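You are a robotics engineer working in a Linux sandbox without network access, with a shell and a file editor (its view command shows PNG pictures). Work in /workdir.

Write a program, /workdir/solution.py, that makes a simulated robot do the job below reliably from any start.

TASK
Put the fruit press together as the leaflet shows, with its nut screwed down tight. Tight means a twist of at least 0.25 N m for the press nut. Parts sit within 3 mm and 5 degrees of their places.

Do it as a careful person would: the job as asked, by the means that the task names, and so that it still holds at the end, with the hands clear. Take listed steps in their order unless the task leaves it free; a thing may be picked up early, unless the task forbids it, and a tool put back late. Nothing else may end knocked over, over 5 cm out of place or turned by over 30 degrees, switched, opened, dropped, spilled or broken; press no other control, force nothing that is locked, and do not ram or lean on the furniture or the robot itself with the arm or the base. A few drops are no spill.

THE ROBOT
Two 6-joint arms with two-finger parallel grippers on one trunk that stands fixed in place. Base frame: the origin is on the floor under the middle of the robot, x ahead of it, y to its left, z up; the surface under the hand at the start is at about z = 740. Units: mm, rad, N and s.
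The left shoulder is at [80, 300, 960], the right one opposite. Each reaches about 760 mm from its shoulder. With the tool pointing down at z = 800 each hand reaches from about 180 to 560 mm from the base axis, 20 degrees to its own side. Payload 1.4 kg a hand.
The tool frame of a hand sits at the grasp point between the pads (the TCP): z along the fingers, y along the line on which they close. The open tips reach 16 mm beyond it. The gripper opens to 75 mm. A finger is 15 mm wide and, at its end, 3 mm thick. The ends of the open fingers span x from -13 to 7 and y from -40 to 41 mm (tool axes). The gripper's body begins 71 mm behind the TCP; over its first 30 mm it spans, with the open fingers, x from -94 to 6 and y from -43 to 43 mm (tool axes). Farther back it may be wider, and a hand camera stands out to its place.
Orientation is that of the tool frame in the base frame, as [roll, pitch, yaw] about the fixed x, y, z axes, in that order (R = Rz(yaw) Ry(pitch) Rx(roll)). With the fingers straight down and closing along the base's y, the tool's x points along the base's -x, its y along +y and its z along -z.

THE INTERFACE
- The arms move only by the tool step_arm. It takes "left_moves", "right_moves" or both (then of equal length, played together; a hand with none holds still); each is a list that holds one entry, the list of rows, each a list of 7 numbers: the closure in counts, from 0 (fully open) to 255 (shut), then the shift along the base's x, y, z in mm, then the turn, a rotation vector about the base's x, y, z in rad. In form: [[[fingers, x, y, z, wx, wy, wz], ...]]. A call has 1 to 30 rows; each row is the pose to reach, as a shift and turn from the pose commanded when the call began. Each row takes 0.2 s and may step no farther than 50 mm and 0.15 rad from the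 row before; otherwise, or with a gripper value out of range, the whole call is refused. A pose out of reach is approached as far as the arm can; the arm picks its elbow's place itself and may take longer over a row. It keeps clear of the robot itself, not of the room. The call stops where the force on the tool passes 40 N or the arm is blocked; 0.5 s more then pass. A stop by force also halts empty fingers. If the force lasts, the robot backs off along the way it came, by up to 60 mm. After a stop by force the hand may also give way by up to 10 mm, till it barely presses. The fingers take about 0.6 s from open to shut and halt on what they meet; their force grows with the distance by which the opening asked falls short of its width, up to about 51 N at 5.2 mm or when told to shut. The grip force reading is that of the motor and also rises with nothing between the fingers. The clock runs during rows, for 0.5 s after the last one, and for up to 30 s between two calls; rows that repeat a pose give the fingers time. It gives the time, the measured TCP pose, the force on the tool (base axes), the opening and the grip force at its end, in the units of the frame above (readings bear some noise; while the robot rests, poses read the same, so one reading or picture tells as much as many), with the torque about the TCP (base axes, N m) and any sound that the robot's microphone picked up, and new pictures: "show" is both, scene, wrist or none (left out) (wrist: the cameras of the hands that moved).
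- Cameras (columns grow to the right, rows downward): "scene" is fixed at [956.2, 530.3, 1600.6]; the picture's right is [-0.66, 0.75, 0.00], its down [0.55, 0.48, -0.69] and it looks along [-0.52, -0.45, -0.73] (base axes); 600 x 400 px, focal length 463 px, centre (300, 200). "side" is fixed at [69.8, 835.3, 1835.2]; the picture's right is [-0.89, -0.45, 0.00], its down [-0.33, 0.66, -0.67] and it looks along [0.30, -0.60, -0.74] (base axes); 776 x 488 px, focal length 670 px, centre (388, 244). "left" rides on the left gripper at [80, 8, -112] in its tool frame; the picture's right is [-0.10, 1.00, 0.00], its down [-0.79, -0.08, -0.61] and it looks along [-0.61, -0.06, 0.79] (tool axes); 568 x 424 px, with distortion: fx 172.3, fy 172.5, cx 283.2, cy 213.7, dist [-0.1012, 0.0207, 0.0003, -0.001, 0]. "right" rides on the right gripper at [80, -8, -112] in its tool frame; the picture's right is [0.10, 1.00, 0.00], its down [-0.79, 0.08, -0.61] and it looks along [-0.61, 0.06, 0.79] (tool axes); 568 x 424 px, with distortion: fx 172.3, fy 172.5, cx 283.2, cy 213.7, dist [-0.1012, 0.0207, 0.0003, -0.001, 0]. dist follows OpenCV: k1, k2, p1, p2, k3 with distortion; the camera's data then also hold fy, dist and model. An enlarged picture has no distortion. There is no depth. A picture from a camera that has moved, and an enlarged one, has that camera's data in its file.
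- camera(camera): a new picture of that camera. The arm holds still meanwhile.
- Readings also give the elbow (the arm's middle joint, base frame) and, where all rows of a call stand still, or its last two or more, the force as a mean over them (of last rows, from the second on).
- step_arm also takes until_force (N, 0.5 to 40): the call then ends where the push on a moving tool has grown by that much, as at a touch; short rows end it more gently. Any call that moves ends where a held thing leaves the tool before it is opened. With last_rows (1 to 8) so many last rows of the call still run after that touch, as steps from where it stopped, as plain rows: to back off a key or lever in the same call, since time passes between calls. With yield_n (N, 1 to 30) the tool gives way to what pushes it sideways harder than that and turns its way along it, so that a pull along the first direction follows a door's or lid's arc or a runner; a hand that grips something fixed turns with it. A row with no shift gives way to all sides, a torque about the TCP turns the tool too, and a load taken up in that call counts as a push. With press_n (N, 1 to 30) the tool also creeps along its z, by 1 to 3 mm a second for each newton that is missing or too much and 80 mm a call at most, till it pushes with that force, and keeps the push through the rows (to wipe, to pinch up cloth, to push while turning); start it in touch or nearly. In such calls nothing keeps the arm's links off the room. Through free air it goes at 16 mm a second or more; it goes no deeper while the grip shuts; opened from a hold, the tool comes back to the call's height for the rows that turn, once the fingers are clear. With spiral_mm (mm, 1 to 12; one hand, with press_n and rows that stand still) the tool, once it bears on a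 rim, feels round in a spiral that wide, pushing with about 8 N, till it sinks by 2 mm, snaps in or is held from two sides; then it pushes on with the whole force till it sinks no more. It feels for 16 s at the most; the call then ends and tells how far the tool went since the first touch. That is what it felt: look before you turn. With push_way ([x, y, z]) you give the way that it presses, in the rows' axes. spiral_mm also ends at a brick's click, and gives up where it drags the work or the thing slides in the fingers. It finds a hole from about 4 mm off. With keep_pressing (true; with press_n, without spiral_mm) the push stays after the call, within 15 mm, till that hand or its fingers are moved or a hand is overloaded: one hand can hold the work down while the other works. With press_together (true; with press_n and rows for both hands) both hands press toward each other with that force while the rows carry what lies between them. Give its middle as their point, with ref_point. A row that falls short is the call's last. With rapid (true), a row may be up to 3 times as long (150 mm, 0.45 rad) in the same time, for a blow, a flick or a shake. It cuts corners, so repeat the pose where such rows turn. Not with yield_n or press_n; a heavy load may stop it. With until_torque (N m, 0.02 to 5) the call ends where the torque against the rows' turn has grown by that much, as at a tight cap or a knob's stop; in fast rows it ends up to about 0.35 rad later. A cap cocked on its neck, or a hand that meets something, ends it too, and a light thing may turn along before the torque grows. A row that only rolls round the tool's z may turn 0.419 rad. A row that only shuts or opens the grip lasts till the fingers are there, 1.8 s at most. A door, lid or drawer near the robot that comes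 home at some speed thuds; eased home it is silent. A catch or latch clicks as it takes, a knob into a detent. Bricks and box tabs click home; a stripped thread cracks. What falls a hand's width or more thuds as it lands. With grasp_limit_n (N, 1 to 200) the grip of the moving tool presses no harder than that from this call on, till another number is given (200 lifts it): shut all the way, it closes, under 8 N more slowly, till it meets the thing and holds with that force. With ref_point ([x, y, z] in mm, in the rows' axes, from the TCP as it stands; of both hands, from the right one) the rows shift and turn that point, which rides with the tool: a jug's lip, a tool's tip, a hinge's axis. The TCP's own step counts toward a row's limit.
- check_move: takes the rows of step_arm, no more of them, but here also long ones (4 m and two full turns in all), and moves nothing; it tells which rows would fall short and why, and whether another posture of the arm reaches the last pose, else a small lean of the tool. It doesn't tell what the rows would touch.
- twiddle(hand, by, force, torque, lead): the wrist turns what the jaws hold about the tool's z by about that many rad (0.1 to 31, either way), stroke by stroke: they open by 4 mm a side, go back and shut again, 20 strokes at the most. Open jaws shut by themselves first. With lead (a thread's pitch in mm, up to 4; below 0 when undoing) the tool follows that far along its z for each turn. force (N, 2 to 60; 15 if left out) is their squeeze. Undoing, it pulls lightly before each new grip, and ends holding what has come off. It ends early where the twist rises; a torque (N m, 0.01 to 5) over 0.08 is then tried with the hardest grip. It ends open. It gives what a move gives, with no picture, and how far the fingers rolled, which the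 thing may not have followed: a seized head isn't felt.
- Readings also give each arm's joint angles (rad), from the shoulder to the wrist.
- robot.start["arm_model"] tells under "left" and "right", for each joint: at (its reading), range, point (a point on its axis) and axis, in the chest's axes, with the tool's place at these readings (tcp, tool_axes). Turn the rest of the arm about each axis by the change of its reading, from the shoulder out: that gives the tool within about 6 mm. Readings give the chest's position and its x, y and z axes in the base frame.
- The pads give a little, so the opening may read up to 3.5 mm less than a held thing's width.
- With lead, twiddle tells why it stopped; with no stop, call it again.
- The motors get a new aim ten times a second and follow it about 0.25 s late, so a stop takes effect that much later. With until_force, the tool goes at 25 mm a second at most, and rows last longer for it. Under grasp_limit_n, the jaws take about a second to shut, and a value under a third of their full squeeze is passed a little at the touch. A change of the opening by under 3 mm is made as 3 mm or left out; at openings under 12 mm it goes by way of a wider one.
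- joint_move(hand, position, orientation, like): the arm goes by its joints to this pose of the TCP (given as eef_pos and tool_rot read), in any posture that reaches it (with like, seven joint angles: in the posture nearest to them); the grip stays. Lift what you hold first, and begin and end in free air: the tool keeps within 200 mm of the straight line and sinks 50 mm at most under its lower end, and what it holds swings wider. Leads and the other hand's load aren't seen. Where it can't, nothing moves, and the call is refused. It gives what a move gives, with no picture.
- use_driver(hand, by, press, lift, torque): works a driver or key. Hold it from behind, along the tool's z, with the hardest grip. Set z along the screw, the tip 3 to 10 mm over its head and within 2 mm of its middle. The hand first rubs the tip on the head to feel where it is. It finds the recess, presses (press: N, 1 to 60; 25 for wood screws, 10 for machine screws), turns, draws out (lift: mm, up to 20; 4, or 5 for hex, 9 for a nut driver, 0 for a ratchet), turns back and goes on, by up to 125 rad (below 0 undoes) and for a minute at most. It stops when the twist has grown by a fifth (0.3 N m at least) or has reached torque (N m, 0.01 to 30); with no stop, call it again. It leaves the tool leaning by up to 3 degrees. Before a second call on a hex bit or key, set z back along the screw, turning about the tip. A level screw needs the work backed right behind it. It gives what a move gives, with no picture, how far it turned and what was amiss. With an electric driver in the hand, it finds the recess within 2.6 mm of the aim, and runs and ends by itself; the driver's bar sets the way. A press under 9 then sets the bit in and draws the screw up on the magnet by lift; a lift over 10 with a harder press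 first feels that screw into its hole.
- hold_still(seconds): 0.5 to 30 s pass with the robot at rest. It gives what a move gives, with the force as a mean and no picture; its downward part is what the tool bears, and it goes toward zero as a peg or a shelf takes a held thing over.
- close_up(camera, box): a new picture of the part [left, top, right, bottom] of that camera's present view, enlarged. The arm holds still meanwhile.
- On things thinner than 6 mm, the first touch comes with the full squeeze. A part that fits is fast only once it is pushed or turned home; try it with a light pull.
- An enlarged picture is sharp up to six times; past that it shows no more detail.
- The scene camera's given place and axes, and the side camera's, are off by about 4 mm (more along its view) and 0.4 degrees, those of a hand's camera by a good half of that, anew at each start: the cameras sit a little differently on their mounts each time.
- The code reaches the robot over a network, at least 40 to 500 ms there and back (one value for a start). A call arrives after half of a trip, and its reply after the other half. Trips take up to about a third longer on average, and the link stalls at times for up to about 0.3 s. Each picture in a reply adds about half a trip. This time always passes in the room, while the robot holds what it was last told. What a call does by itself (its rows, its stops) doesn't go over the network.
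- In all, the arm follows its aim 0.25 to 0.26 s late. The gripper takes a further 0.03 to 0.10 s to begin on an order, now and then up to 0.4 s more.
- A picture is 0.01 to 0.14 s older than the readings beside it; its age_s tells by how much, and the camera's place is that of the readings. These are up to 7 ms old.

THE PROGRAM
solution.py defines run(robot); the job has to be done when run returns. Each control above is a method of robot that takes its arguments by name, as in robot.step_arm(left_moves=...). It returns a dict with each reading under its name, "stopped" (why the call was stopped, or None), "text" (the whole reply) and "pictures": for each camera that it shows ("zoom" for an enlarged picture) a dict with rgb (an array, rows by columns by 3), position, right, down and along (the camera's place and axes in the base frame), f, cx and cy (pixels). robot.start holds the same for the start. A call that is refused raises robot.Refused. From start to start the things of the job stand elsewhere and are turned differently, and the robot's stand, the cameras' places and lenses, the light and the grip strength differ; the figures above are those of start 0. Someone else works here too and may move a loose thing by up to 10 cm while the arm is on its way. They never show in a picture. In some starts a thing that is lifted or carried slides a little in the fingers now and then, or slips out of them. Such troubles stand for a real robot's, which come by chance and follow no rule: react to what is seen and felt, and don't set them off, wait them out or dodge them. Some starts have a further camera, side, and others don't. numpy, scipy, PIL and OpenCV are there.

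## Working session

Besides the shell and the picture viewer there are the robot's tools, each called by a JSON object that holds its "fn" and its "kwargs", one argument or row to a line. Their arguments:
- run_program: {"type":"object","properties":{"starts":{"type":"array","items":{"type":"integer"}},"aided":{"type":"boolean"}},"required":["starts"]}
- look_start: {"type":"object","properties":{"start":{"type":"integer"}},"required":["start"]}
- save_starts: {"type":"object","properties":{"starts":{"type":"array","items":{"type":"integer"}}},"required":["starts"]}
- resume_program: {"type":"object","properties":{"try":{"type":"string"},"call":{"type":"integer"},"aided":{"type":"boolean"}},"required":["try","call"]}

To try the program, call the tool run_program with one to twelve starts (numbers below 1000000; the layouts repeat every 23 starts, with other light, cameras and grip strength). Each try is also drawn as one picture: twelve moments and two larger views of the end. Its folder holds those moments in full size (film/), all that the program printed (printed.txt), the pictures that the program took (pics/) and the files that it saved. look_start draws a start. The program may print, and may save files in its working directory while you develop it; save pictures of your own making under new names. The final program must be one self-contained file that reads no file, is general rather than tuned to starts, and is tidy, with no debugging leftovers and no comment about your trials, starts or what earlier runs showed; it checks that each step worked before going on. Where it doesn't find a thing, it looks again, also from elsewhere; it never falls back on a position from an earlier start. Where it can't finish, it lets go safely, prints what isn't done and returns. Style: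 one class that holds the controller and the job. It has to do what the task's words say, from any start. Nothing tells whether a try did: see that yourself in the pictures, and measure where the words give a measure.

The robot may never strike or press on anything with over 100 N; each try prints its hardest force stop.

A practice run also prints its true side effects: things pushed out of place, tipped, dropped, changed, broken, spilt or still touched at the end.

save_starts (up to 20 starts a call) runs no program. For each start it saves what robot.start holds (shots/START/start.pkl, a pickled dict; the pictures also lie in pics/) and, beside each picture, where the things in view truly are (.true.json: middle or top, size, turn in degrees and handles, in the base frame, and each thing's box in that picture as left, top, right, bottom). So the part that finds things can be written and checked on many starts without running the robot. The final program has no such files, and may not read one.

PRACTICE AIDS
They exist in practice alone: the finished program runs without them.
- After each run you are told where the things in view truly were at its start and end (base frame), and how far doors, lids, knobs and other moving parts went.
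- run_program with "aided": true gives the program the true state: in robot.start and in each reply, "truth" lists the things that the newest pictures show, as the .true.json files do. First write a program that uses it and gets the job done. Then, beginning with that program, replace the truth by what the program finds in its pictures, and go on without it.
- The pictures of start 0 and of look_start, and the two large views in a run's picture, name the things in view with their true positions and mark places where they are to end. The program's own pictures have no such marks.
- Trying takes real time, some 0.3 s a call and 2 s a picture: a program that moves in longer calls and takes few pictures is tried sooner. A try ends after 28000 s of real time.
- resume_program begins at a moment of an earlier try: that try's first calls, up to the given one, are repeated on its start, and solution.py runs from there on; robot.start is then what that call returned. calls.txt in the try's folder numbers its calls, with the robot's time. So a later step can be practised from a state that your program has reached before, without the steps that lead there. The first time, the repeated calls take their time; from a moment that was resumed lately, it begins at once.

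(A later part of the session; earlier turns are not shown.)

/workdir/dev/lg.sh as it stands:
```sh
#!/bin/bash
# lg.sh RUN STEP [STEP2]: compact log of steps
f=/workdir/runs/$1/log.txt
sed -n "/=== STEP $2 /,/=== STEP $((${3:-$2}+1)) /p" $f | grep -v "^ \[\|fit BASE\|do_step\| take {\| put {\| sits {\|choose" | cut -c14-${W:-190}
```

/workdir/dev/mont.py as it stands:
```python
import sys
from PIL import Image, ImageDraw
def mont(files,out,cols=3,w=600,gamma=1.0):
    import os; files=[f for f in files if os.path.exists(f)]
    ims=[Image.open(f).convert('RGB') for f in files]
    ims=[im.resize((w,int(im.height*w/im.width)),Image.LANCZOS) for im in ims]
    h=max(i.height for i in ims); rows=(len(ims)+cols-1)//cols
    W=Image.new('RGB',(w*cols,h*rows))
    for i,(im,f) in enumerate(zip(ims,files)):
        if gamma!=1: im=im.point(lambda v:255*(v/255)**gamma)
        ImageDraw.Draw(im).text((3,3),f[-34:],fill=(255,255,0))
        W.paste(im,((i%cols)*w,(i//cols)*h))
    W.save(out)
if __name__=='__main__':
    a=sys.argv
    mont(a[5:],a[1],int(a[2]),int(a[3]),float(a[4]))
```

View /workdir/pics/m015.png

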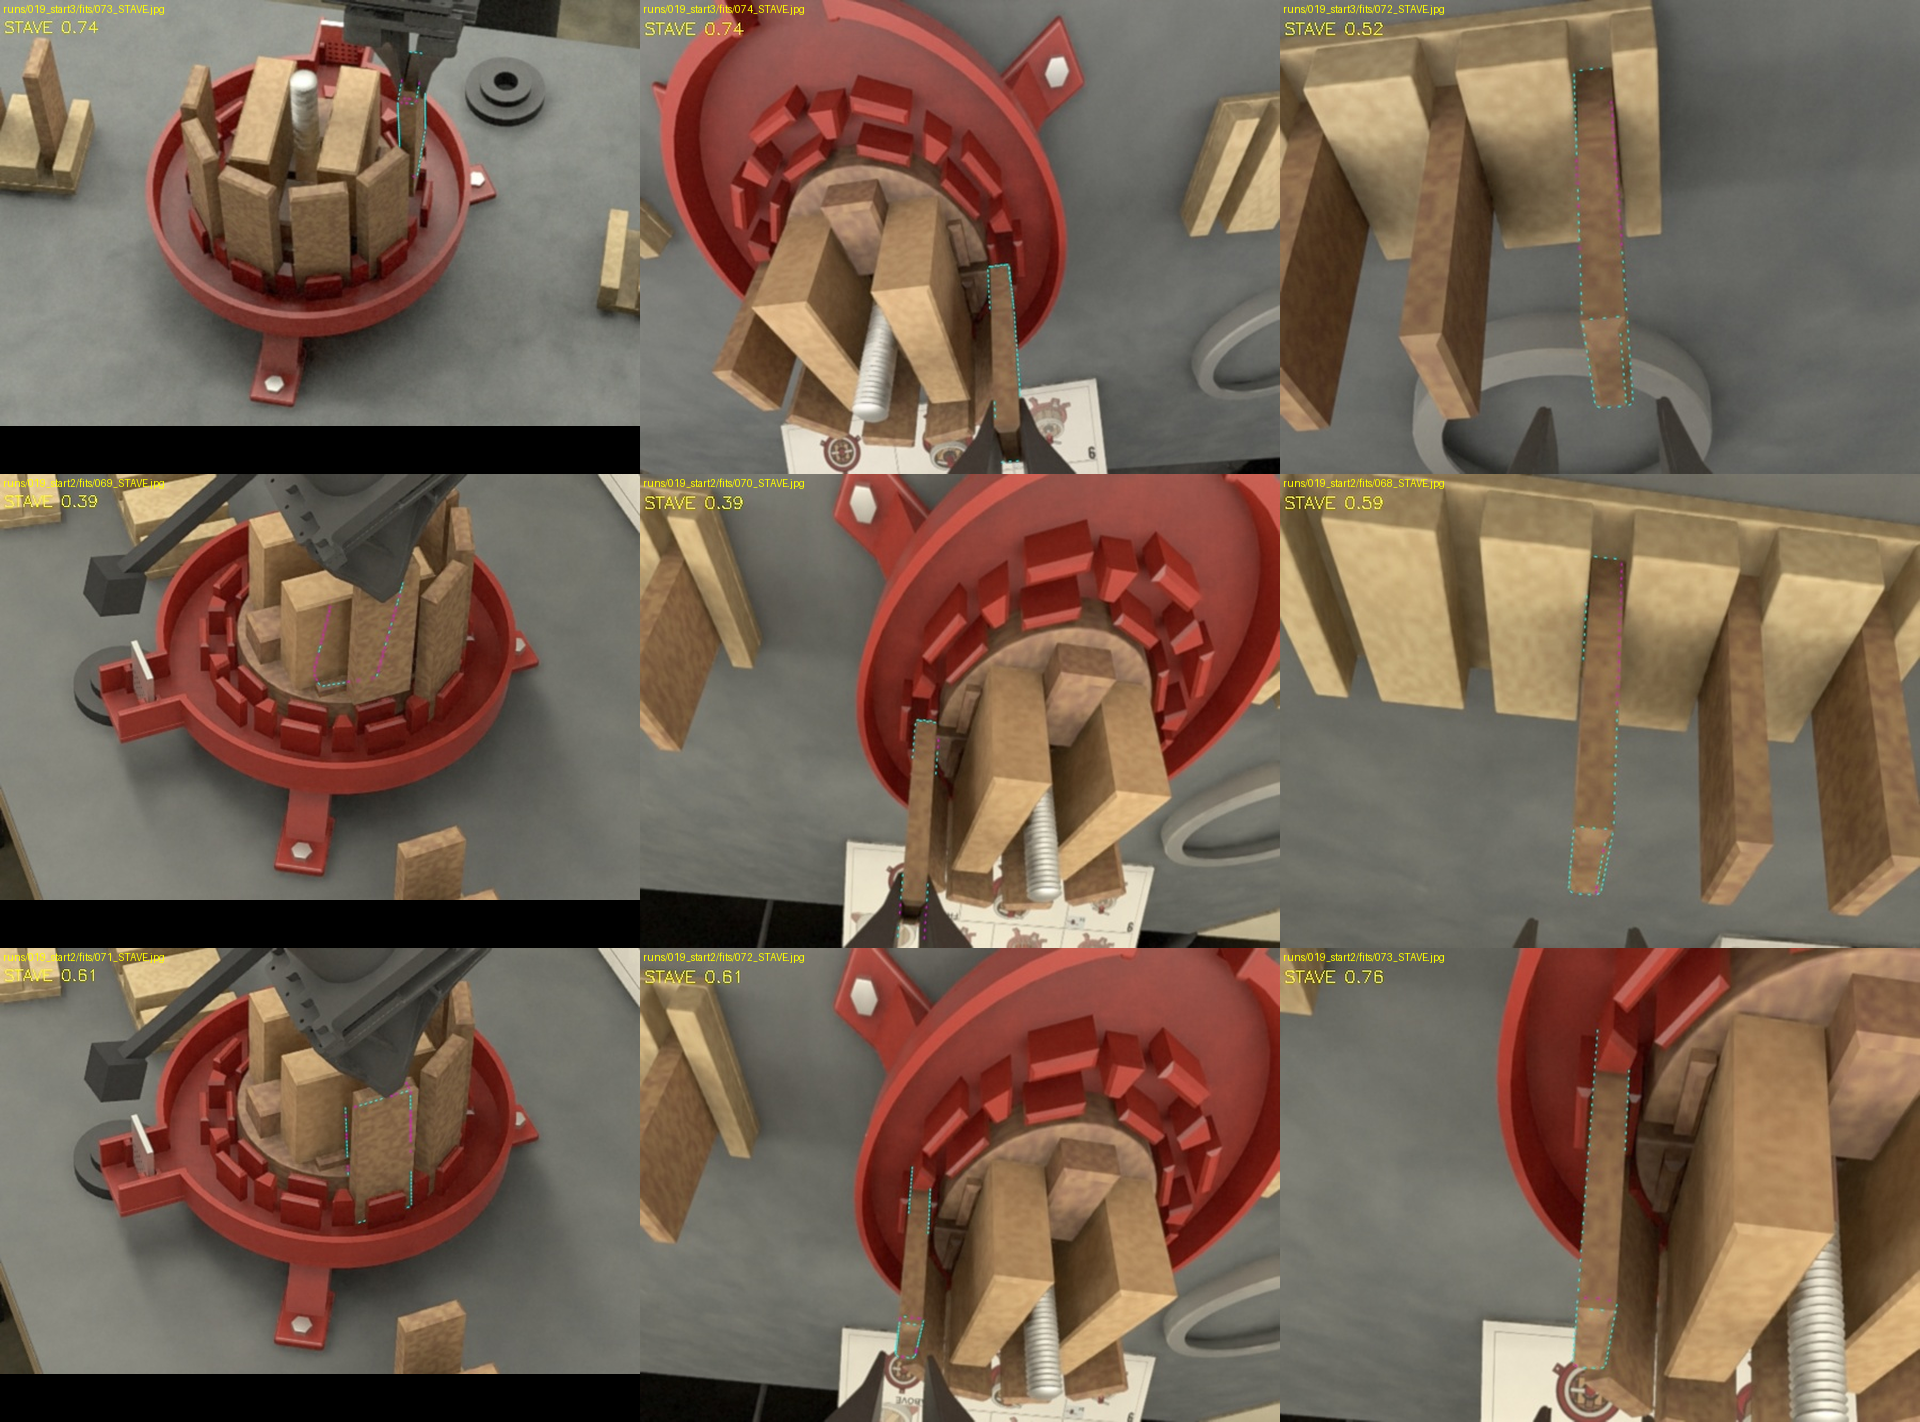

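```bash
cd /workdir; W=200 dev/lg.sh 019_start6 5 | head -20;  W=200 dev/lg.sh 019_start8 5 | grep -v "\. call" | head -60; W=200 dev/lg.sh 019_start8 14 15 | tail -75
```

```text
 === STEP 5 after call 150
   -> {stave right merit 3.69 w33 lean 45 pad [ 0.  0. 95.] [529.9 -398.7 748.0 y-88.4 t0.0] -> [63.9 20.8 46.1 y18.0 t0.0]}
   travel right [529.6 -390.9 887.9 y91.6 t135.0]
    . call 151 r 14 miss [ 1.54 -0.1   0.12] F [ 1.  -0.1 -0.4] open 47.0
   fit STAVE (v40) sup 0.77 n 41 [0.1 -0.6 1.1 | 0.0 0.1 0.6] [529.9 -399.3 749.1 y-87.8 t0.1] TRUE-EST [ 6.01 -0.65 -1.06] yaw -88.0 tilt 0
   . call 153 r 1 miss [-0.49  1.34 -1.  ] F [ 5.5  1.3 -0.5] open 47.0
   . call 154 r 3 miss [-1.14 -0.36 -0.16] F [ 0.  -0.1  0.7] open 47.0
   . call 155 r 1 miss [-0.64 -0.82  0.46] F [-2.1 -0.4  0.3] open 47.0
   . call 157 r 4 miss [-0.37 -2.22 -1.13] F [ 0.9 -0.2 -1.2] open 32.0
   travel right [621.4 -28.3 922.4 y-161.9 t134.9]
    ROBOT step_arm stopped in row 22 (right hand): the held thing left the tool; the commanded pose is now the measured one ['heard: thud', 'stopped in row 22 (right hand): the held thing
    . call 158 r 20 miss [  19.21 -101.84   95.28] F [ 1.4  0.7 -0.3] open 0.0
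    TROUBLE the stave slipped out of the fingers
  recover {stave right merit 3.69 w33 lean 45 pad [ 0.  0. 95.] [529.9 -398.7 748.0 y-88.4 t0.0] -> [63.9 20.8 46.1 y18.0 t0.0]}
   . call 161 r 4 miss [-0.83  0.72 -5.8 ] F [-6.8 -2.7 -2.8] open 9.9
  hunt stave[654.1 -117.0 918.0 y-3.6 t7.3]
   travel right [564.0 -140.7 948.2 y-163.3 t148.5]
    . call 162 r 9 miss [0.78 1.23 1.51] F [4.8 1.4 1.6] open 74.9
   fit STAVE (v41 v42) sup 0.26 n 86 [1.4 -10.2 3.2 | 0.0 -0.0 -3.8] [655.5 -127.3 921.2 y-7.4 t7.3] TRUE-EST [  85.84   15.7  -225.81] yaw 29.0 tilt 90
   find stave (((v41 v42) <(2123, 3)>))
 === STEP 5 after call 140
   -> {stave right merit 3.79 w33 lean 30 pad [ 0.  0. 94.] [491.7 12.9 748.0 y81.5 t0.0] -> [63.9 20.8 46.1 y18.0 t0.0]}
   travel right [490.8 6.7 889.1 y-98.5 t150.0]
   fit STAVE (v40) sup 0.60 n 85 [1.7 1.1 2.6 | -0.1 0.1 0.0] [493.5 14.0 750.6 y81.5 t0.2] TRUE-EST [ 1.43 -4.11 -2.59] yaw -99.0 tilt 0
   travel right [576.0 -129.6 921.2 y-161.9 t150.0]
   examine_hold right
    fit STAVE (v41 v42) sup 0.69 n 135 [0.6 -0.0 0.4 | -0.0 -0.5 0.1] [583.4 -129.3 824.3 y17.4 t0.9] TRUE-EST [ 1.31 -1.99 -1.25] yaw -163.0 tilt 1
    fit STAVE (v41 v42) sup 0.69 n 136 [0.6 -0.0 0.5 | 0.0 -0.7 0.0] [583.4 -129.3 824.4 y17.3 t1.0] TRUE-EST [ 1.41 -1.94 -1.35] yaw -163.0 tilt 1
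    fit STAVE (v41 v42) sup 0.78 n 108 [-1.5 -1.1 4.8 | -1.3 2.1 0.0] [581.3 -130.4 828.7 y17.4 t2.4] TRUE-EST [ 1.14 -2.07 -5.63] yaw -163.0 tilt 1
   lower right [582.1 -127.6 786.1 y18.1 t0.0] 24.00
    jiggle right [574.0 -130.7 896.1 y-162.4 t147.6] 3 3
    jiggle right [574.0 -130.7 882.5 y-162.4 t147.6] 3 3
    jiggle right [574.0 -130.7 881.9 y-162.4 t147.6] 7 3
    jiggle right [574.0 -130.7 881.7 y-162.4 t147.6] 11 4
    jiggle right [574.0 -130.7 881.7 y-162.4 t147.6] 5 8
    -> True
   leave right
   fit STAVE (v43 v44) sup 0.65 n 130 [3.6 1.1 3.2 | 0.2 -1.7 0.7] [596.4 -122.7 791.4 y19.0 t3.6] TRUE-EST [ 1.67 -1.81 -6.35] yaw -162.0 tilt 6
   -> False
   -> {stave right merit 3.79 w33 lean 30 pad [ 0.  0. 94.] [596.4 -122.7 791.4 y-161.0 t3.6] -> [63.9 20.8 46.1 y-162.0 t0.0]}
   travel right [584.3 -125.7 932.0 y-160.6 t146.5]
   fit STAVE (v45) sup 0.71 n 81 [-2.5 -0.1 -5.2 | 0.9 -0.3 -0.4] [593.9 -122.8 786.3 y-161.4 t4.1] TRUE-EST [ 4.42 -0.95 -1.15] yaw -162.0 tilt 6
   travel right [576.8 -129.4 923.3 y-161.9 t150.0]
   examine_hold right
    fit STAVE (v46 v47) sup 0.69 n 146 [3.1 -0.5 1.9 | -0.7 -1.1 -0.1] [586.6 -129.5 821.4 y-162.2 t1.0] TRUE-EST [ 1.94 -1.15 -3.38] yaw -163.0 tilt 2
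    fit STAVE (v46 v47) sup 0.70 n 144 [3.1 -0.5 2.0 | -0.7 -1.0 -0.1] [586.6 -129.5 821.5 y-162.2 t1.0] TRUE-EST [ 1.94 -1.16 -3.47] yaw -163.0 tilt 2
    fit STAVE (v46 v47) sup 0.71 n 142 [3.1 -0.5 2.0 | -0.8 -1.0 -0.1] [586.6 -129.5 821.5 y-162.2 t1.0] TRUE-EST [ 1.92 -1.16 -3.45] yaw -163.0 tilt 2
   TROUBLE the right hand does not get to its aim
  recover {stave right merit 3.79 w33 lean 30 pad [ 0.  0. 94.] [596.4 -122.7 791.4 y-161.0 t3.6] -> [63.9 20.8 46.1 y-162.0 t0.0]}
    travel right [583.8 -126.3 926.3 y-161.1 t147.2]
    examine_hold right
     fit STAVE (v48 v49) sup 0.68 n 142 [0.4 0.0 -0.2 | -0.1 0.2 -0.4] [594.7 -121.3 828.2 y-161.1 t3.3] TRUE-EST [ 2.17 -1.51 -3.11] yaw -161.0 tilt 5
     fit STAVE (v48 v49) sup 0.68 n 141 [-0.6 -0.5 1.7 | -0.8 1.6 -0.3] [593.7 -121.8 830.1 y-161.1 t1.9] TRUE-EST [ 1.94 -1.65 -5.07] yaw -161.0 tilt 5
     fit STAVE (v48 v49) sup 0.68 n 141 [-0.7 -0.5 1.7 | -0.9 1.8 -0.3] [593.6 -121.8 830.1 y-161.1 t1.8] TRUE-EST [ 1.88 -1.67 -5.08] yaw -161.0 tilt 5
    lower right [596.4 -122.7 791.4 y-161.0 t3.6] 24.00
     -> True
    leave right
   -> {stave right merit 3.69 w33 lean 45 pad [ 0.  0. 95.] [596.7 -122.2 790.8 y18.9 t4.0] -> [63.9 20.8 46.1 y18.0 t0.0]}
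   travel right [582.5 -125.9 929.9 y-160.4 t131.1]
   fit STAVE (v50) sup 0.54 n 79 [-4.2 -0.7 0.6 | 0.5 0.1 -0.1] [592.5 -122.8 791.4 y18.8 t4.0] TRUE-EST [ 3.87 -0.1  -6.31] yaw -162.0 tilt 9
   travel right [575.0 -130.1 921.7 y-161.9 t135.1]
   examine_hold right
    fit STAVE (v51 v52) sup 0.62 n 96 [4.6 0.9 -1.5 | 0.2 -2.2 -0.1] [584.4 -126.5 818.9 y17.7 t2.1] TRUE-EST [ 1.48 -1.35 -4.91] yaw -163.0 tilt 5
    fit STAVE (v51 v52) sup 0.61 n 96 [4.8 0.9 -1.4 | 0.3 -2.7 -0.1] [584.6 -126.4 819.1 y17.7 t2.7] TRUE-EST [ 1.7  -1.3  -5.02] yaw -163.0 tilt 5
    fit STAVE (v51 v52) sup 0.62 n 96 [4.9 0.9 -1.3 | 0.4 -2.8 -0.1] [584.6 -126.4 819.1 y17.7 t2.7] TRUE-EST [ 1.73 -1.29 -5.07] yaw -163.0 tilt 5
   lower right [582.0 -127.8 786.1 y18.1 t0.0] 24.00
    jiggle right [574.2 -130.6 909.4 y-162.2 t137.3] 3 3
    -> True
   leave right
   fit STAVE (v53 v54) sup 0.62 n 94 [-2.5 -1.8 3.2 | 0.0 -0.3 -0.2] [582.8 -127.8 792.0 y18.1 t0.5] TRUE-EST [ 1.66 -2.15 -6.97] yaw -162.0 tilt 0
   -> False
   -> {stave right merit 3.69 w33 lean 45 pad [ 0.  0. 95.] [582.8 -127.8 792.0 y-161.9 t0.5] -> [63.9 20.8 46.1 y-162.0 t0.0]}
   travel right [574.5 -130.3 931.8 y-161.8 t134.5]
   fit STAVE (v55) sup 0.52 n 75 [0.2 -0.7 0.6 | -0.2 -0.0 0.6] [583.0 -128.5 792.6 y-161.4 t0.6] TRUE-EST [ 1.47 -1.63 -7.6 ] yaw -162.0 tilt 0
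   travel right [575.3 -130.0 920.7 y-161.9 t134.9]
   examine_hold right
    fit STAVE (v56 v57) sup 0.65 n 78 [-2.5 -1.0 -3.0 | -0.5 0.9 0.1] [576.9 -129.7 816.4 y-162.0 t1.2] TRUE-EST [ 2.12 -1.78 -5.4 ] yaw -163.0 tilt 1
    fit STAVE (v56 v57) sup 0.66 n 76 [-2.6 -1.1 -3.3 | -0.7 1.4 0.1] [576.8 -129.7 816.1 y-162.0 t1.8] TRUE-EST [ 1.79 -1.88 -5.1 ] yaw -163.0 tilt 1
    fit STAVE (v56 v57) sup 0.67 n 72 [-2.7 -1.1 -3.5 | -0.9 1.8 0.1] [576.7 -129.8 816.0 y-162.0 t2.2] TRUE-EST [ 1.52 -1.97 -4.92] yaw -163.0 tilt 1
   lower right [581.9 -127.8 786.1 y-161.9 t0.0] 24.00
   . call 506 r 1 miss [1.49 1.2  0.62] F [4.1 1.5 1.2] open 9.0
   . call 507 r 1 miss [2.52 1.81 2.88] F [2.8 0.5 1.2] open 9.0
   . call 508 r 1 miss [1.22 0.11 1.82] F [-0.4  1.4  0.2] open 9.0
   . call 509 r 1 miss [-0.67  1.06  0.82] F [-1.4 -0.1 -1. ] open 9.0
   . call 510 r 1 miss [0.12 0.66 0.51] F [ 1.9  0.9 -0.4] open 9.0
   lower right [454.1 -169.9 786.1 y-161.9 t0.0] 24.00
    . call 511 r 3 miss [-0.05 -1.58 -0.2 ] F [-0.6  0.2  0.2] open 9.0
    . call 512 r 4 miss [ 0.3  -2.33  3.4 ] F [ 1.2 -0.2  4.2] open 9.0
    -> True
   leave right
    . call 513 r 1 miss [-0.09 -0.11  0.53] F [-0.7  0.7  1. ] open 9.0
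    . call 515 r 4 miss [-0.79 -1.21 -1.6 ] F [-0.9  0.2 -0.9] open 19.1
   fit STAVE (v113 v114) sup 0.61 n 117 [-0.4 2.0 0.1 | 0.3 0.1 0.5] [454.0 -170.2 786.6 y-161.5 t0.3] TRUE-EST [ 1.87 -0.09 -1.62] yaw 18.0 tilt 0
   -> True
  -> stave[454.0 -170.2 786.6 y-161.5 t0.3]
 === STEP 15 after call 517
   -> {hoop left merit 3.73 w15 lean 50 pad [70.  0. 21.] [739.8 167.5 740.0 y85.9 t0.0] -> [0.0 0.0 127.1 y70.0 t0.0]}
   travel left [736.7 237.9 805.3 y175.9 t130.0]
    park right
     . call 518 r 26 miss [-2.18  0.91  1.08] F [ 0.4 -0.5  0.6] open 19.1
    . call 519 l 25 miss [-1.   -4.91 -1.8 ] F [-6.8  1.3  0.6] open 29.2
   fit HOOP (v115) sup 0.53 n 175 [-5.2 1.5 -3.5 | 0.0 0.6 -0.1] [734.6 169.0 736.5 y85.8 t0.6] TRUE-EST [ 6.26 -5.02  3.04] yaw -110.0 tilt 0
   . call 521 l 2 miss [-3.11 -2.09 -8.29] F [ 6.2 -1.5 -0.5] open 29.2
   . call 522 l 1 miss [-0.55 -0.68 -3.04] F [ 4.5 -0.5 -1.2] open 29.2
   . call 523 l 3 miss [ 1.54 -2.    3.69] F [-0.9 -0.4  1.2] open 29.2
   . call 524 l 1 miss [ 0.31 -1.51  1.03] F [-4.1 -0.1  0.2] open 29.2
   . call 525 l 1 miss [ 0.92 -0.93  0.5 ] F [ 2.6  0.4 -0.8] open 29.2
   . call 527 l 4 miss [2.34 1.49 5.11] F [ 7.1 -1.4 -2.3] open 13.7
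   travel left [535.8 -81.0 927.1 y160.1 t129.4]
    ROBOT step_arm stopped in row 3 (left hand): the held thing left the tool; the commanded pose is now the measured one ['stopped in row 3 (left hand): the held thing left the tool; the
    . call 528 l 16 miss [216.73 319.54 -33.56] F [-0.8  0.3  0.1] open 0.0
    TROUBLE the hoop slipped out of the fingers
  recover {hoop left merit 3.73 w15 lean 50 pad [70.  0. 21.] [739.8 167.5 740.0 y85.9 t0.0] -> [0.0 0.0 127.1 y70.0 t0.0]}
   . call 531 l 4 miss [-0.14  1.64  8.67] F [-6.   1.  -1.4] open 10.1
  hunt hoop[756.0 165.8 866.4 y86.0 t7.6]
   travel left [625.4 177.7 938.5 y168.6 t142.8]
    . call 532 l 8 miss [ 1.01 -2.24 -1.66] F [ 3.9 -0.3  1.2] open 74.9
   fit HOOP (v116 v117) sup 0.19 n 332 [6.0 2.9 2.9 | -1.2 1.9 -1.7] [762.0 168.7 869.3 y84.3 t5.9] TRUE-EST [ -17.91    0.85 -129.74] yaw -110.0 tilt 0
   find hoop (((v116 v117) <(1574, 3)>))
    -> ([735.5 175.5 740.0 y5.1 t0.0])
   -> {hoop left merit 3.82 w15 lean 45 pad [70.  0. 21.] [735.5 175.5 740.0 y-134.9 t0.0] -> [0.0 0.0 127.1 y-140.0 t0.0]}
   travel left [680.6 131.4 805.9 y135.1 t135.0]
    . call 535 l 9 miss [ 0.48 -0.37  1.67] F [-1.1 -0.5  1.3] open 28.8
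   fit HOOP (v118) sup 0.56 n 175 [0.5 -0.7 -2.3 | -0.4 -0.2 -0.2] [736.0 174.7 737.7 y-135.1 t0.4] TRUE-EST [ 7.04 -4.81  1.76] yaw -110.0 tilt 0
   . call 537 l 2 miss [-0.46 -0.65  0.56] F [0.  0.4 1.7] open 28.8
   . call 538 l 3 miss [0.27 0.1  2.01] F [ 0.6 -0.5  0.5] open 28.8
   . call 539 l 1 miss [-0.48  0.58  0.61] F [-0.3  0.6  1.5] open 28.8
   . call 541 l 4 miss [ 1.31  0.58 -0.28] F [ 0.2 -0.2 -3. ] open 13.7
   travel left [460.0 -188.8 928.2 y130.1 t135.1]
    . call 542 l 16 miss [-0.87 -2.66  0.63] F [-3.1  3.4 -2. ] open 13.7
   examine_hold left
    fit HOOP (v119 v120) sup 0.54 n 243 [2.0 -0.7 -0.9 | -0.1 -1.5 -0.6] [519.4 -152.8 900.6 y-140.6 t1.8] TRUE-EST [ 0.95 -0.29 -2.12] yaw -112.0 tilt 1
    fit HOOP (v119 v120) sup 0.57 n 238 [0.9 0.0 2.3 | 2.5 1.2 -0.3] [518.3 -152.0 903.8 y-140.3 t2.3] TRUE-EST [ 1.54 -0.54 -5.25] yaw -112.0 tilt 1
    fit HOOP (v119 v120) sup 0.57 n 236 [0.9 0.0 2.2 | 2.5 1.2 -0.2] [518.3 -152.0 903.7 y-140.2 t2.3] TRUE-EST [ 1.53 -0.53 -5.24] yaw -112.0 tilt 1
   . call 545 l 1 miss [-2.21 -1.37 -1.03] F [-3.5  4.2 -2.7] open 13.7
   . call 546 l 1 miss [ 2.4   1.61 -0.03] F [-2.2  2.9 -1.9] open 13.7
   . call 547 l 1 miss [2.2  0.92 4.68] F [ 2.5 -2.8 -1.5] open 13.7
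   . call 548 l 1 miss [-0.77 -1.3   4.16] F [-3.2  4.  -2.5] open 13.7
   . call 549 l 1 miss [ 0.23 -1.56  2.88] F [ 1.8 -3.1 -0.1] open 13.7
   . call 550 l 1 miss [ 0.04 -0.43  2.73] F [ 4.8 -5.3 -0.3] open 13.7
   . call 551 l 1 miss [-1.2   1.33 -6.51] F [ 0.4 -1.5 -1.6] open 13.7
   . call 552 l 1 miss [ 1.61 -0.57  2.09] F [-1.7  2.4 -3.3] open 13.7
   . call 553 l 1 miss [ 0.59 -0.05 -3.82] F [ 2.2 -3.5 -0.9] open 13.7
   . call 554 l 1 miss [ 0.7   1.2  -2.85] F [-0.3  0.4 -2.7] open 13.7
   . call 555 l 1 miss [-1.03  0.08 -5.59] F [-1.1  1.3 -1.9] open 13.7
   lower left [518.1 -149.1 875.1 y-139.9 t0.0] 15.00
    . call 556 l 3 miss [-0.78 -0.53  4.23] F [ 2.5 -3.4 -0.6] open 13.7
    -> True
   leave left
    . call 557 l 1 miss [-2.04  1.18 -2.23] F [ 1.7 -1.4 -0.5] open 13.7
    . call 559 l 4 miss [-2.66 -1.5  -1.33] F [-4.2  4.4 -2. ] open 23.8
   fit HOOP (v121 v122) sup 0.57 n 334 [-0.6 0.6 -1.0 | -0.6 -0.9 -0.3] [516.8 -148.9 867.3 y-140.3 t1.3] TRUE-EST [ 1.45 -0.24 -1.78] yaw -112.0 tilt 0
   -> True
  -> hoop[516.8 -148.9 867.3 y-140.3 t1.3]
 === STEP 16 after call 561
```

```bash
cd /workdir; W=200 dev/lg.sh 019_start13 13 15 | head -150
```

```text
 === STEP 13 after call 311
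   -> {stave right merit 4.10 w10 lean 15 pad [ 0.  0. 85.] [500.8 -236.3 748.0 y87.0 t0.0] -> [-63.9 20.8 46.1 y162.0 t0.0]}
   travel right [496.6 -236.0 881.1 y177.0 t165.0]
    . call 312 r 12 miss [ 0.37 -0.31  0.78] F [5.5 0.3 0.2] open 24.1
   fit STAVE (v80) sup 0.69 n 92 [1.1 0.2 1.6 | 0.1 0.2 -0.2] [501.9 -236.1 749.6 y86.8 t0.2] TRUE-EST [-0.12  0.12 -1.63] yaw -93.0 tilt 0
   . call 314 r 1 miss [0.02 0.53 0.18] F [-5.2 -1.2  0.2] open 24.1
   . call 315 r 3 miss [ 1.57 -0.29  0.68] F [-0.6 -0.7  1.1] open 24.1
   . call 316 r 1 miss [1.41 0.53 3.49] F [-2.8 -1.4  0.4] open 24.1
   . call 317 r 1 miss [ 1.92 -0.33  3.2 ] F [0.  0.3 0.3] open 24.1
   . call 318 r 1 miss [ 0.96 -0.06  1.68] F [ 0.2 -0.5  0.9] open 24.1
   . call 320 r 4 miss [-2.83  0.84 -4.39] F [-0.4 -0.3 -1.9] open 8.9
   travel right [454.9 -32.3 916.7 y-107.9 t164.9]
    . call 321 r 18 miss [-2.11 -1.43 -2.46] F [-3.6 -1.9 -1.1] open 8.9
   examine_hold right
    fit STAVE (v81 v82) sup 0.70 n 107 [0.2 -0.5 -1.0 | -0.2 -0.3 0.3] [453.2 -31.1 818.1 y162.6 t0.7] TRUE-EST [ 0.73 -0.46 -2.11] yaw -18.0 tilt 0
    fit STAVE (v81 v82) sup 0.70 n 106 [0.2 -0.4 -1.2 | -0.3 -0.3 0.3] [453.2 -31.1 817.9 y162.5 t0.7] TRUE-EST [ 0.69 -0.51 -1.94] yaw -18.0 tilt 0
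    fit STAVE (v81 v82) sup 0.71 n 104 [0.2 -0.5 -1.2 | -0.3 -0.3 0.2] [453.2 -31.1 817.9 y162.5 t0.7] TRUE-EST [ 0.7  -0.5  -1.93] yaw -18.0 tilt 0
   . call 324 r 1 miss [-0.47  0.74  0.76] F [1.5 1.2 1.1] open 8.9
   . call 325 r 1 miss [0.98 0.88 0.71] F [-0.5  0.5 -0.7] open 8.9
   . call 326 r 1 miss [ 0.67 -0.76 -1.43] F [-0.2  0.1 -0.2] open 8.9
   . call 327 r 1 miss [-1.02 -0.88 -1.25] F [ 1.6  0.  -0.3] open 8.9
   . call 328 r 1 miss [-1.    0.55  0.29] F [ 3.1  2.  -0.1] open 8.9
   . call 329 r 1 miss [ 0.19 -0.48 -0.2 ] F [0.6 0.8 0.7] open 8.9
   lower right [455.9 -29.0 786.1 y162.1 t0.0] 24.00
    . call 330 r 3 miss [ 0.27 -0.56  1.5 ] F [3.6 2.4 1. ] open 8.9
    . call 331 r 4 miss [-0.48  0.11  3.3 ] F [1.1 0.4 2.4] open 8.9
    -> True
   leave right
    . call 332 r 1 miss [ 0.31 -0.25  0.41] F [-1.2 -0.1 -0.3] open 8.9
    . call 334 r 4 miss [ 0.1  -0.9  -3.33] F [-0.3 -1.7 -0.8] open 18.9
   fit STAVE (v83 v84) sup 0.78 n 103 [0.7 -0.1 0.2 | -0.0 -0.1 -0.6] [456.1 -29.0 786.6 y161.6 t0.1] TRUE-EST [-0.04 -0.   -1.63] yaw -18.0 tilt 0
   -> True
  -> stave[456.1 -29.0 786.6 y161.6 t0.1]
 === STEP 14 after call 336
   -> {stave left merit 3.98 w10 lean 25 pad [ 0.  0. 86.] [520.7 238.3 748.0 y86.8 t0.0] -> [-63.9 -20.8 46.1 y18.0 t0.0]}
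   travel left [515.1 238.6 881.2 y176.8 t155.0]
    park right
     . call 337 r 25 miss [-1.03 -0.14  2.55] F [ 0.9 -0.5  1.7] open 18.9
    . call 338 l 18 miss [-0.2  -1.62 -2.43] F [-1.8  1.   0.9] open 24.1
   fit STAVE (v85) sup 0.60 n 86 [-2.9 -0.1 1.7 | 0.3 0.1 -0.4] [517.9 238.2 749.7 y86.4 t0.3] TRUE-EST [ 2.01 -1.96 -1.66] yaw -93.0 tilt 0
   . call 340 l 1 miss [-0.79  0.06 -2.26] F [2.4 0.7 0. ] open 24.1
   . call 341 l 3 miss [-0.16 -1.78 -0.74] F [ 2.3 -0.1 -0.3] open 24.1
   . call 342 l 1 miss [-0.39  0.81 -0.33] F [-1.3  0.4  0.5] open 24.1
   . call 344 l 4 miss [-1.5  -0.93 -1.  ] F [-1.2  0.4 -2. ] open 8.9
   travel left [454.1 -64.7 915.1 y108.1 t155.1]
    . call 345 l 22 miss [ 2.14  0.24 -1.07] F [ 1.3 -0.9  0.3] open 8.9
   examine_hold left
    fit STAVE (v86 v87) sup 0.75 n 101 [0.5 -1.0 -0.6 | -0.2 -0.1 -0.2] [458.2 -70.6 819.5 y18.0 t0.3] TRUE-EST [-0.01  0.33 -1.5 ] yaw -162.0 tilt 0
    fit STAVE (v86 v87) sup 0.75 n 102 [0.5 -1.0 -0.7 | -0.2 -0.1 -0.3] [458.2 -70.6 819.4 y18.0 t0.3] TRUE-EST [ 0.    0.37 -1.43] yaw -162.0 tilt 0
    fit STAVE (v86 v87) sup 0.75 n 101 [0.5 -1.0 -0.7 | -0.2 -0.1 -0.3] [458.2 -70.6 819.4 y17.9 t0.3] TRUE-EST [ 0.    0.38 -1.37] yaw -162.0 tilt 0
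   . call 348 l 1 miss [ 0.69 -0.22  1.95] F [ 1.5 -1.6 -0.1] open 8.9
   . call 349 l 1 miss [-1.13  1.68 -0.42] F [ 2.7 -3.9  0.8] open 8.9
   . call 350 l 1 miss [-0.46  1.17 -0.8 ] F [ 3.  -2.6 -0.7] open 8.9
   . call 351 l 1 miss [-0.3   1.09 -2.2 ] F [-0.7  0.5 -0.6] open 8.9
   . call 352 l 1 miss [ 1.79 -1.55  6.47] F [ 5.  -2.8  1.2] open 8.9
   . call 353 l 1 miss [ 2.03 -1.35  1.91] F [ 2.9 -3.6  0.8] open 8.9
   . call 354 l 1 miss [ 0.6  -0.54 -1.18] F [ 2.2 -3.  -0.1] open 8.9
   lower left [456.0 -70.6 786.1 y18.1 t0.0] 24.00
    . call 355 l 2 miss [1.25 0.69 2.77] F [-4.2  3.6 -2.4] open 8.9
    . call 356 l 4 miss [ 0.15 -1.04  3.22] F [-0.7  1.1  1.7] open 8.9
    -> True
   leave left
    . call 357 l 1 miss [-0.06  0.81  1.11] F [-3.   2.8 -0.2] open 8.9
    . call 359 l 4 miss [ 0.42  0.85 -1.57] F [-2.9  2.9 -1.1] open 18.9
   fit STAVE (v88 v89) sup 0.79 n 100 [0.1 0.8 0.3 | 0.0 0.0 0.4] [456.3 -70.8 786.6 y18.3 t0.2] TRUE-EST [-0.28 -0.38 -1.62] yaw -162.0 tilt 0
   -> True
  -> stave[456.3 -70.8 786.6 y18.3 t0.2]
 === STEP 15 after call 361
   -> {hoop left merit 3.89 w15 lean 45 pad [70.  0. 21.] [736.4 265.9 740.0 y-137.6 t0.0] -> [0.0 0.0 127.1 y-110.0 t0.0]}
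   travel left [679.4 224.5 805.9 y132.4 t135.0]
    . call 362 l 14 miss [1.48 1.52 3.91] F [-0.4 -0.7  0.3] open 28.9
   fit HOOP (v90) sup 0.51 n 175 [-3.1 4.0 -0.1 | -0.0 0.1 -0.0] [733.3 269.9 739.9 y-137.7 t0.1] TRUE-EST [ 4.66 -4.92 -0.45] yaw -64.0 tilt 0
   . call 364 l 2 miss [ 1.02 -1.29  0.25] F [4.7 1.4 0.3] open 28.9
   . call 365 l 3 miss [-0.17 -0.96  0.33] F [ 2.7 -0.3 -0.2] open 28.9
   . call 366 l 1 miss [-1.02 -0.7  -0.89] F [-3.2  0.   0.5] open 28.9
   . call 368 l 4 miss [ 1.48 -0.64  2.51] F [-0.9 -0.2 -3.1] open 13.3
   travel left [489.2 -113.0 926.6 y160.1 t135.0]
    . call 369 l 20 miss [-1.11 -0.23  0.9 ] F [-2.5  2.6 -2.1] open 13.3
   examine_hold left
    fit HOOP (v91 v92) sup 0.61 n 314 [2.3 2.5 6.9 | 4.4 -1.1 -1.2] [521.3 -47.0 908.1 y-111.2 t4.7] TRUE-EST [-1.04 -1.11 -3.52] yaw -34.0 tilt 5
    fit HOOP (v91 v92) sup 0.61 n 314 [2.3 2.6 7.0 | 4.4 -1.1 -1.3] [521.3 -47.0 908.1 y-111.3 t4.7] TRUE-EST [-1.05 -1.12 -3.54] yaw -34.0 tilt 5
    fit HOOP (v91 v92) sup 0.61 n 315 [2.3 2.6 7.0 | 4.4 -1.0 -1.3] [521.3 -47.0 908.1 y-111.3 t4.6] TRUE-EST [-1.08 -1.13 -3.56] yaw -34.0 tilt 5
   . call 372 l 2 miss [ 1.41  2.94 -3.75] F [-0.4  1.1 -2. ] open 13.3
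   . call 373 l 1 miss [ 1.51  1.13 -0.47] F [ 0.9  0.1 -2. ] open 13.3
   . call 374 l 1 miss [ 0.9  -1.05  3.11] F [-1.6  1.7 -2. ] open 13.3
   . call 375 l 1 miss [ 1.52 -1.17  2.95] F [ 1.3 -2.7 -2.8] open 13.3
   . call 376 l 1 miss [-0.91 -0.34 -1.88] F [-0.8  0.3 -1.1] open 13.3
   . call 377 l 1 miss [-1.19  0.7  -1.61] F [-2.2  2.4 -3. ] open 13.3
   . call 378 l 1 miss [-0.71  0.66 -1.52] F [-1.1  1.2 -3.2] open 13.3
   . call 379 l 1 miss [-0.67  0.63 -1.72] F [ 0.   0.2 -2. ] open 13.3
   lower left [519.8 -49.6 875.1 y-109.9 t0.0] 15.00
    . call 380 l 4 miss [ 1.9  -0.38  6.08] F [-0.6  0.2 -0.6] open 13.3
    jiggle left [488.6 -114.5 900.4 y165.9 t134.4] 3 3
     . call 382 l 31 miss [ 0.08 -2.64 -4.84] F [ 0.8 -0.8 -0.9] open 13.3
    -> True
   leave left
    . call 383 l 1 miss [ 0.75 -0.04 -0.11] F [-0.7  1.  -0.9] open 13.3
    . call 385 l 4 miss [ 0.22 -1.32 -2.28] F [ 0.3  0.3 -2.1] open 23.3
   fit HOOP (v93 v94) sup 0.56 n 419 [2.3 -0.3 4.2 | 0.9 -0.5 7.7] [522.3 -52.5 867.5 y-102.1 t0.3] TRUE-EST [-0.24 -0.53 -2.01] yaw -31.0 tilt 0
   -> False
   -> {hoop left merit 3.97 w15 lean 30 pad [70.  0. 20.] [522.3 -52.5 867.5 y177.9 t0.3] -> [0.0 0.0 127.1 y180.0 t0.0]}
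   travel left [452.5 -43.6 934.5 y87.9 t149.7]
    . call 388 l 15 miss [0.21 0.42 1.72] F [-2.7  1.7 -0.5] open 29.2
   fit HOOP (v95) sup 0.67 n 216 [-0.7 1.7 1.0 | 0.3 0.1 -0.1] [521.5 -50.8 868.5 y177.9 t0.0] TRUE-EST [ 0.49 -2.18 -3.04] yaw -31.0 tilt 0
   . call 390 l 1 miss [ 0.16  0.72 -0.78] F [ 4.8 -2.8  0.6] open 29.2
   . call 391 l 3 miss [0.63 0.28 2.  ] F [ 0.6 -0.6  0.2] open 29.2
   . call 392 l 1 miss [ 0.87 -0.21  3.19] F [-0.2 -0.4  0.7] open 29.2
   . call 393 l 1 miss [0.05 0.42 0.2 ] F [ 1.7 -1.6  1.1] open 29.2
   . call 395 l 4 miss [ 0.44 -2.06  0.56] F [-3.   1.9 -3.1] open 12.9
   travel left [449.9 -43.6 928.0 y90.1 t149.8]
    . call 396 l 2 miss [1.78 0.37 1.34] F [ 5.4 -3.7 -0.5] open 12.9
   examine_hold left
    fit HOOP (v96 v97) sup 0.70 n 316 [1.2 4.6 0.0 | -0.5 -0.6 1.6] [521.8 -44.8 901.6 y-178.3 t0.8] TRUE-EST [ 0.27 -0.3  -3.15] yaw -24.0 tilt 1
    fit HOOP (v96 v97) sup 0.71 n 316 [1.3 4.7 0.0 | -0.5 -0.6 0.3] [521.9 -44.8 901.7 y-179.6 t0.8] TRUE-EST [ 0.26 -0.36 -3.16] yaw -24.0 tilt 1
    fit HOOP (v96 v97) sup 0.71 n 316 [1.3 4.7 0.1 | -0.5 -0.6 -0.1] [521.9 -44.7 901.7 y-180.0 t0.8] TRUE-EST [ 0.23 -0.41 -3.19] yaw -24.0 tilt 1
   . call 399 l 1 miss [ 0.3  -2.85  2.08] F [-6.3  3.2 -2.3] open 12.9
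   . call 400 l 1 miss [ 0.82 -1.07  0.06] F [-0.8 -0.6 -1.9] open 12.9
   . call 401 l 1 miss [0.6  0.69 0.79] F [ 3.  -3.  -0.6] open 12.9
   . call 402 l 1 miss [-0.66  0.5   0.41] F [-4.1  1.9 -2.5] open 12.9
   lower left [519.9 -49.6 875.1 y-179.9 t0.0] 15.00
    . call 403 l 4 miss [ 2.85 -3.05 18.21] F [ 2.  -1.7  7.6] open 12.9
    jiggle left [449.0 -46.5 916.0 y88.9 t150.4] 3 3
     . call 405 l 31 miss [-3.78  0.99 -0.41] F [ 2.6 -1.9  1.9] open 12.9
    jiggle left [449.0 -46.5 913.6 y88.9 t150.4] 7 3
     . call 407 l 45 miss [-2.65  2.34  2.23] F [-1.7  0.2  1.8] open 12.9
    jiggle left [449.0 -46.5 913.8 y88.9 t150.4] 11 4
     . call 409 l 59 miss [-8.44  4.09  0.38] F [ 1.2 -0.2  2.2] open 12.9
    jiggle left [449.0 -46.5 912.2 y88.9 t150.4] 5 8
     . call 411 l 38 miss [-22.7    6.9   -5.17] F [ 1.3 -1.   5.9] open 12.9
    -> False
   . call 412 l 3 miss [-2.01  0.31 -1.95] F [-0.6 -0.7 -2.1] open 12.9
   examine_hold left
    fit HOOP (v98 v99) sup 0.70 n 317 [1.6 0.2 6.7 | -0.8 -5.1 -0.6] [519.6 -48.9 901.0 y179.3 t5.1] TRUE-EST [ 0.41 -0.18 -2.44] yaw -25.0 tilt 5
    fit HOOP (v98 v99) sup 0.70 n 315 [1.4 -0.0 6.5 | -0.8 -5.1 -1.1] [519.5 -49.2 900.8 y178.9 t5.1] TRUE-EST [ 0.53  0.02 -2.3 ] yaw -25.0 tilt 5
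    fit HOOP (v98 v99) sup 0.70 n 317 [1.7 0.4 6.8 | -0.7 -5.1 -1.3] [519.7 -48.7 901.1 y178.6 t5.1] TRUE-EST [ 0.29 -0.38 -2.59] yaw -25.0 tilt 5
   . call 415 l 2 miss [ 0.01 -0.05  2.03] F [-7.7  4.3 -4.3] open 12.9
   . call 416 l 1 miss [-0.74 -1.17  0.17] F [-2.3  1.5 -2. ] open 12.9
   . call 417 l 1 miss [-0.75 -0.28  1.14] F [-2.5  1.2 -1. ] open 12.9
   . call 418 l 1 miss [-0.2  -0.96  0.75] F [-3.6  1.2 -1.9] open 12.9
   . call 419 l 1 miss [-0.25 -0.68  0.75] F [-2.6  2.  -1.8] open 12.9
   lower left [519.9 -49.6 875.1 y-179.9 t0.0] 15.00
    . call 420 l 4 miss [ 4.24 -5.12 19.67] F [ 4.4 -2.4  4. ] open 12.9
    jiggle left [449.6 -47.8 917.2 y92.4 t150.5] 3 3
     . call 422 l 31 miss [-5.11 -0.09 -1.98] F [ 3.8 -2.8  3.9] open 12.9
    jiggle left [449.6 -47.8 913.2 y92.4 t150.5] 7 3
     . call 424 l 45 miss [-4.63  0.35  1.9 ] F [ 3.4 -1.7  3.7] open 12.9
    jiggle left [449.6 -47.8 913.1 y92.4 t150.5] 11 4
     . call 426 l 59 miss [-6.49  1.88  1.31] F [0.6 0.  1.9] open 12.9
    jiggle left [449.6 -47.8 912.4 y92.4 t150.5] 5 8
     . call 428 l 38 miss [-20.79   7.24  -5.77] F [ 0.9 -0.1  7.6] open 12.6
```

```bash
cd /workdir; W=200 dev/lg.sh 019_start13 15 | sed -n 95,140p; ls runs/019_start13/fits | tail -22; python dev/mont.py pics/m016.png 3 640 1 runs/019_start13/fits/091_HOOP.jpg runs/019_start13/fits/092_HOOP.jpg runs/019_start13/fits/093_HOOP.jpg runs/019_start13/fits/094_HOOP.jpg runs/019_start13/fits/096_HOOP.jpg runs/019_start13/fits/097_HOOP.jpg runs/019_start13/fits/098_HOOP.jpg runs/019_start13/fits/101_HOOP.jpg runs/019_start13/fits/102_HOOP.jpg
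```

```text
   . call 437 l 2 miss [-4.33  1.56 -2.38] F [-2.7  1.4 -1.3] open 12.6
   TROUBLE the left hand does not get to its aim
  recover {hoop left merit 3.97 w15 lean 30 pad [70.  0. 20.] [522.3 -52.5 867.5 y177.9 t0.3] -> [0.0 0.0 127.1 y180.0 t0.0]}
   . call 438 l 2 miss [ -1.94   1.97 -10.39] F [ 2.2 -2.6  0.8] open 12.6
    travel left [453.1 -48.7 931.0 y93.7 t149.8]
     ROBOT step_arm None ['heard: thud, thud']
     . call 439 l 11 miss [ -5.36   5.41 -10.29] F [-4.8  2.3 -1.1] open 12.6
    examine_hold left
     fit HOOP (v102 v103) sup 0.69 n 304 [1.6 0.8 3.6 | -1.6 -2.5 0.1] [502.8 -35.1 888.7 y177.8 t1.6] TRUE-EST [-0.51 -1.04 -3.16] yaw -25.0 tilt 2
     fit HOOP (v102 v103) sup 0.69 n 303 [1.6 0.8 3.7 | -1.6 -2.5 -0.2] [502.8 -35.0 888.7 y177.5 t1.5] TRUE-EST [-0.54 -1.11 -3.21] yaw -25.0 tilt 2
     fit HOOP (v102 v103) sup 0.69 n 301 [1.5 0.8 3.6 | -1.6 -2.5 -0.4] [502.8 -35.1 888.7 y177.3 t1.6] TRUE-EST [-0.49 -1.03 -3.16] yaw -25.0 tilt 2
    . call 442 l 3 miss [-3.65  1.56 -4.2 ] F [ 0.8 -0.7  0.2] open 12.2
    . call 443 l 4 miss [-2.92  2.62 -4.89] F [-2.4  1.   0.2] open 12.2
    . call 444 l 4 miss [ -4.8    2.66 -11.93] F [ 2.9 -1.8  0.8] open 12.2
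    . call 445 l 4 miss [ -5.63   5.68 -13.5 ] F [ 0.6  1.4 -1.2] open 12.2
    . call 446 l 5 miss [ -6.52   3.32 -16.49] F [ 4.4 -3.   0.1] open 11.8
    . call 447 l 5 miss [ -8.39   7.04 -10.41] F [-6.4  4.3 -3.7] open 11.8
    TROUBLE the left hand does not get to its aim
 Traceback (most recent call last):
plan)
^^^^^
ion.py", line 1634, in outer
inner(self, *a, **kw)
~~~~~^^^^^^^^^^^^^^^^
ion.py", line 1382, in put
o(hand, tool_at(plan.shifts[-1] + 4 * UP), arm.hold[:3, 3], 2.5)
~^^^^^^^^^^^^^^^^^^^^^^^^^^^^^^^^^^^^^^^^^^^^^^^^^^^^^^^^^^^^^^^
ion.py", line 912, in servo
timeError(f'the {hand} hand does not get to its aim')
 the left hand does not get to its aim

ng of the above exception, another exception occurred:

st recent call last):
ion.py", line 1710, in run
n(job)
~^^^^^
ion.py", line 1700, in _main
ble()
~~~^^
ion.py", line 1537, in assemble
ion.py", line 1695, in _dev_step
ion.py", line 1634, in outer
inner(self, *a, **kw)
~~~~~^^^^^^^^^^^^^^^^
ver(plan)
092_HOOP.jpg
093_BASE.jpg
093_HOOP.jpg
094_BASE.jpg
094_HOOP.jpg
095_HOOP.jpg
096_BASE.jpg
096_HOOP.jpg
097_BASE.jpg
097_HOOP.jpg
098_BASE.jpg
098_HOOP.jpg
099_BASE.jpg
099_HOOP.jpg
100_BASE.jpg
100_HOOP.jpg
101_BASE.jpg
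101_HOOP.jpg
102_BASE.jpg
102_HOOP.jpg
103_BASE.jpg
103_HOOP.jpg
```

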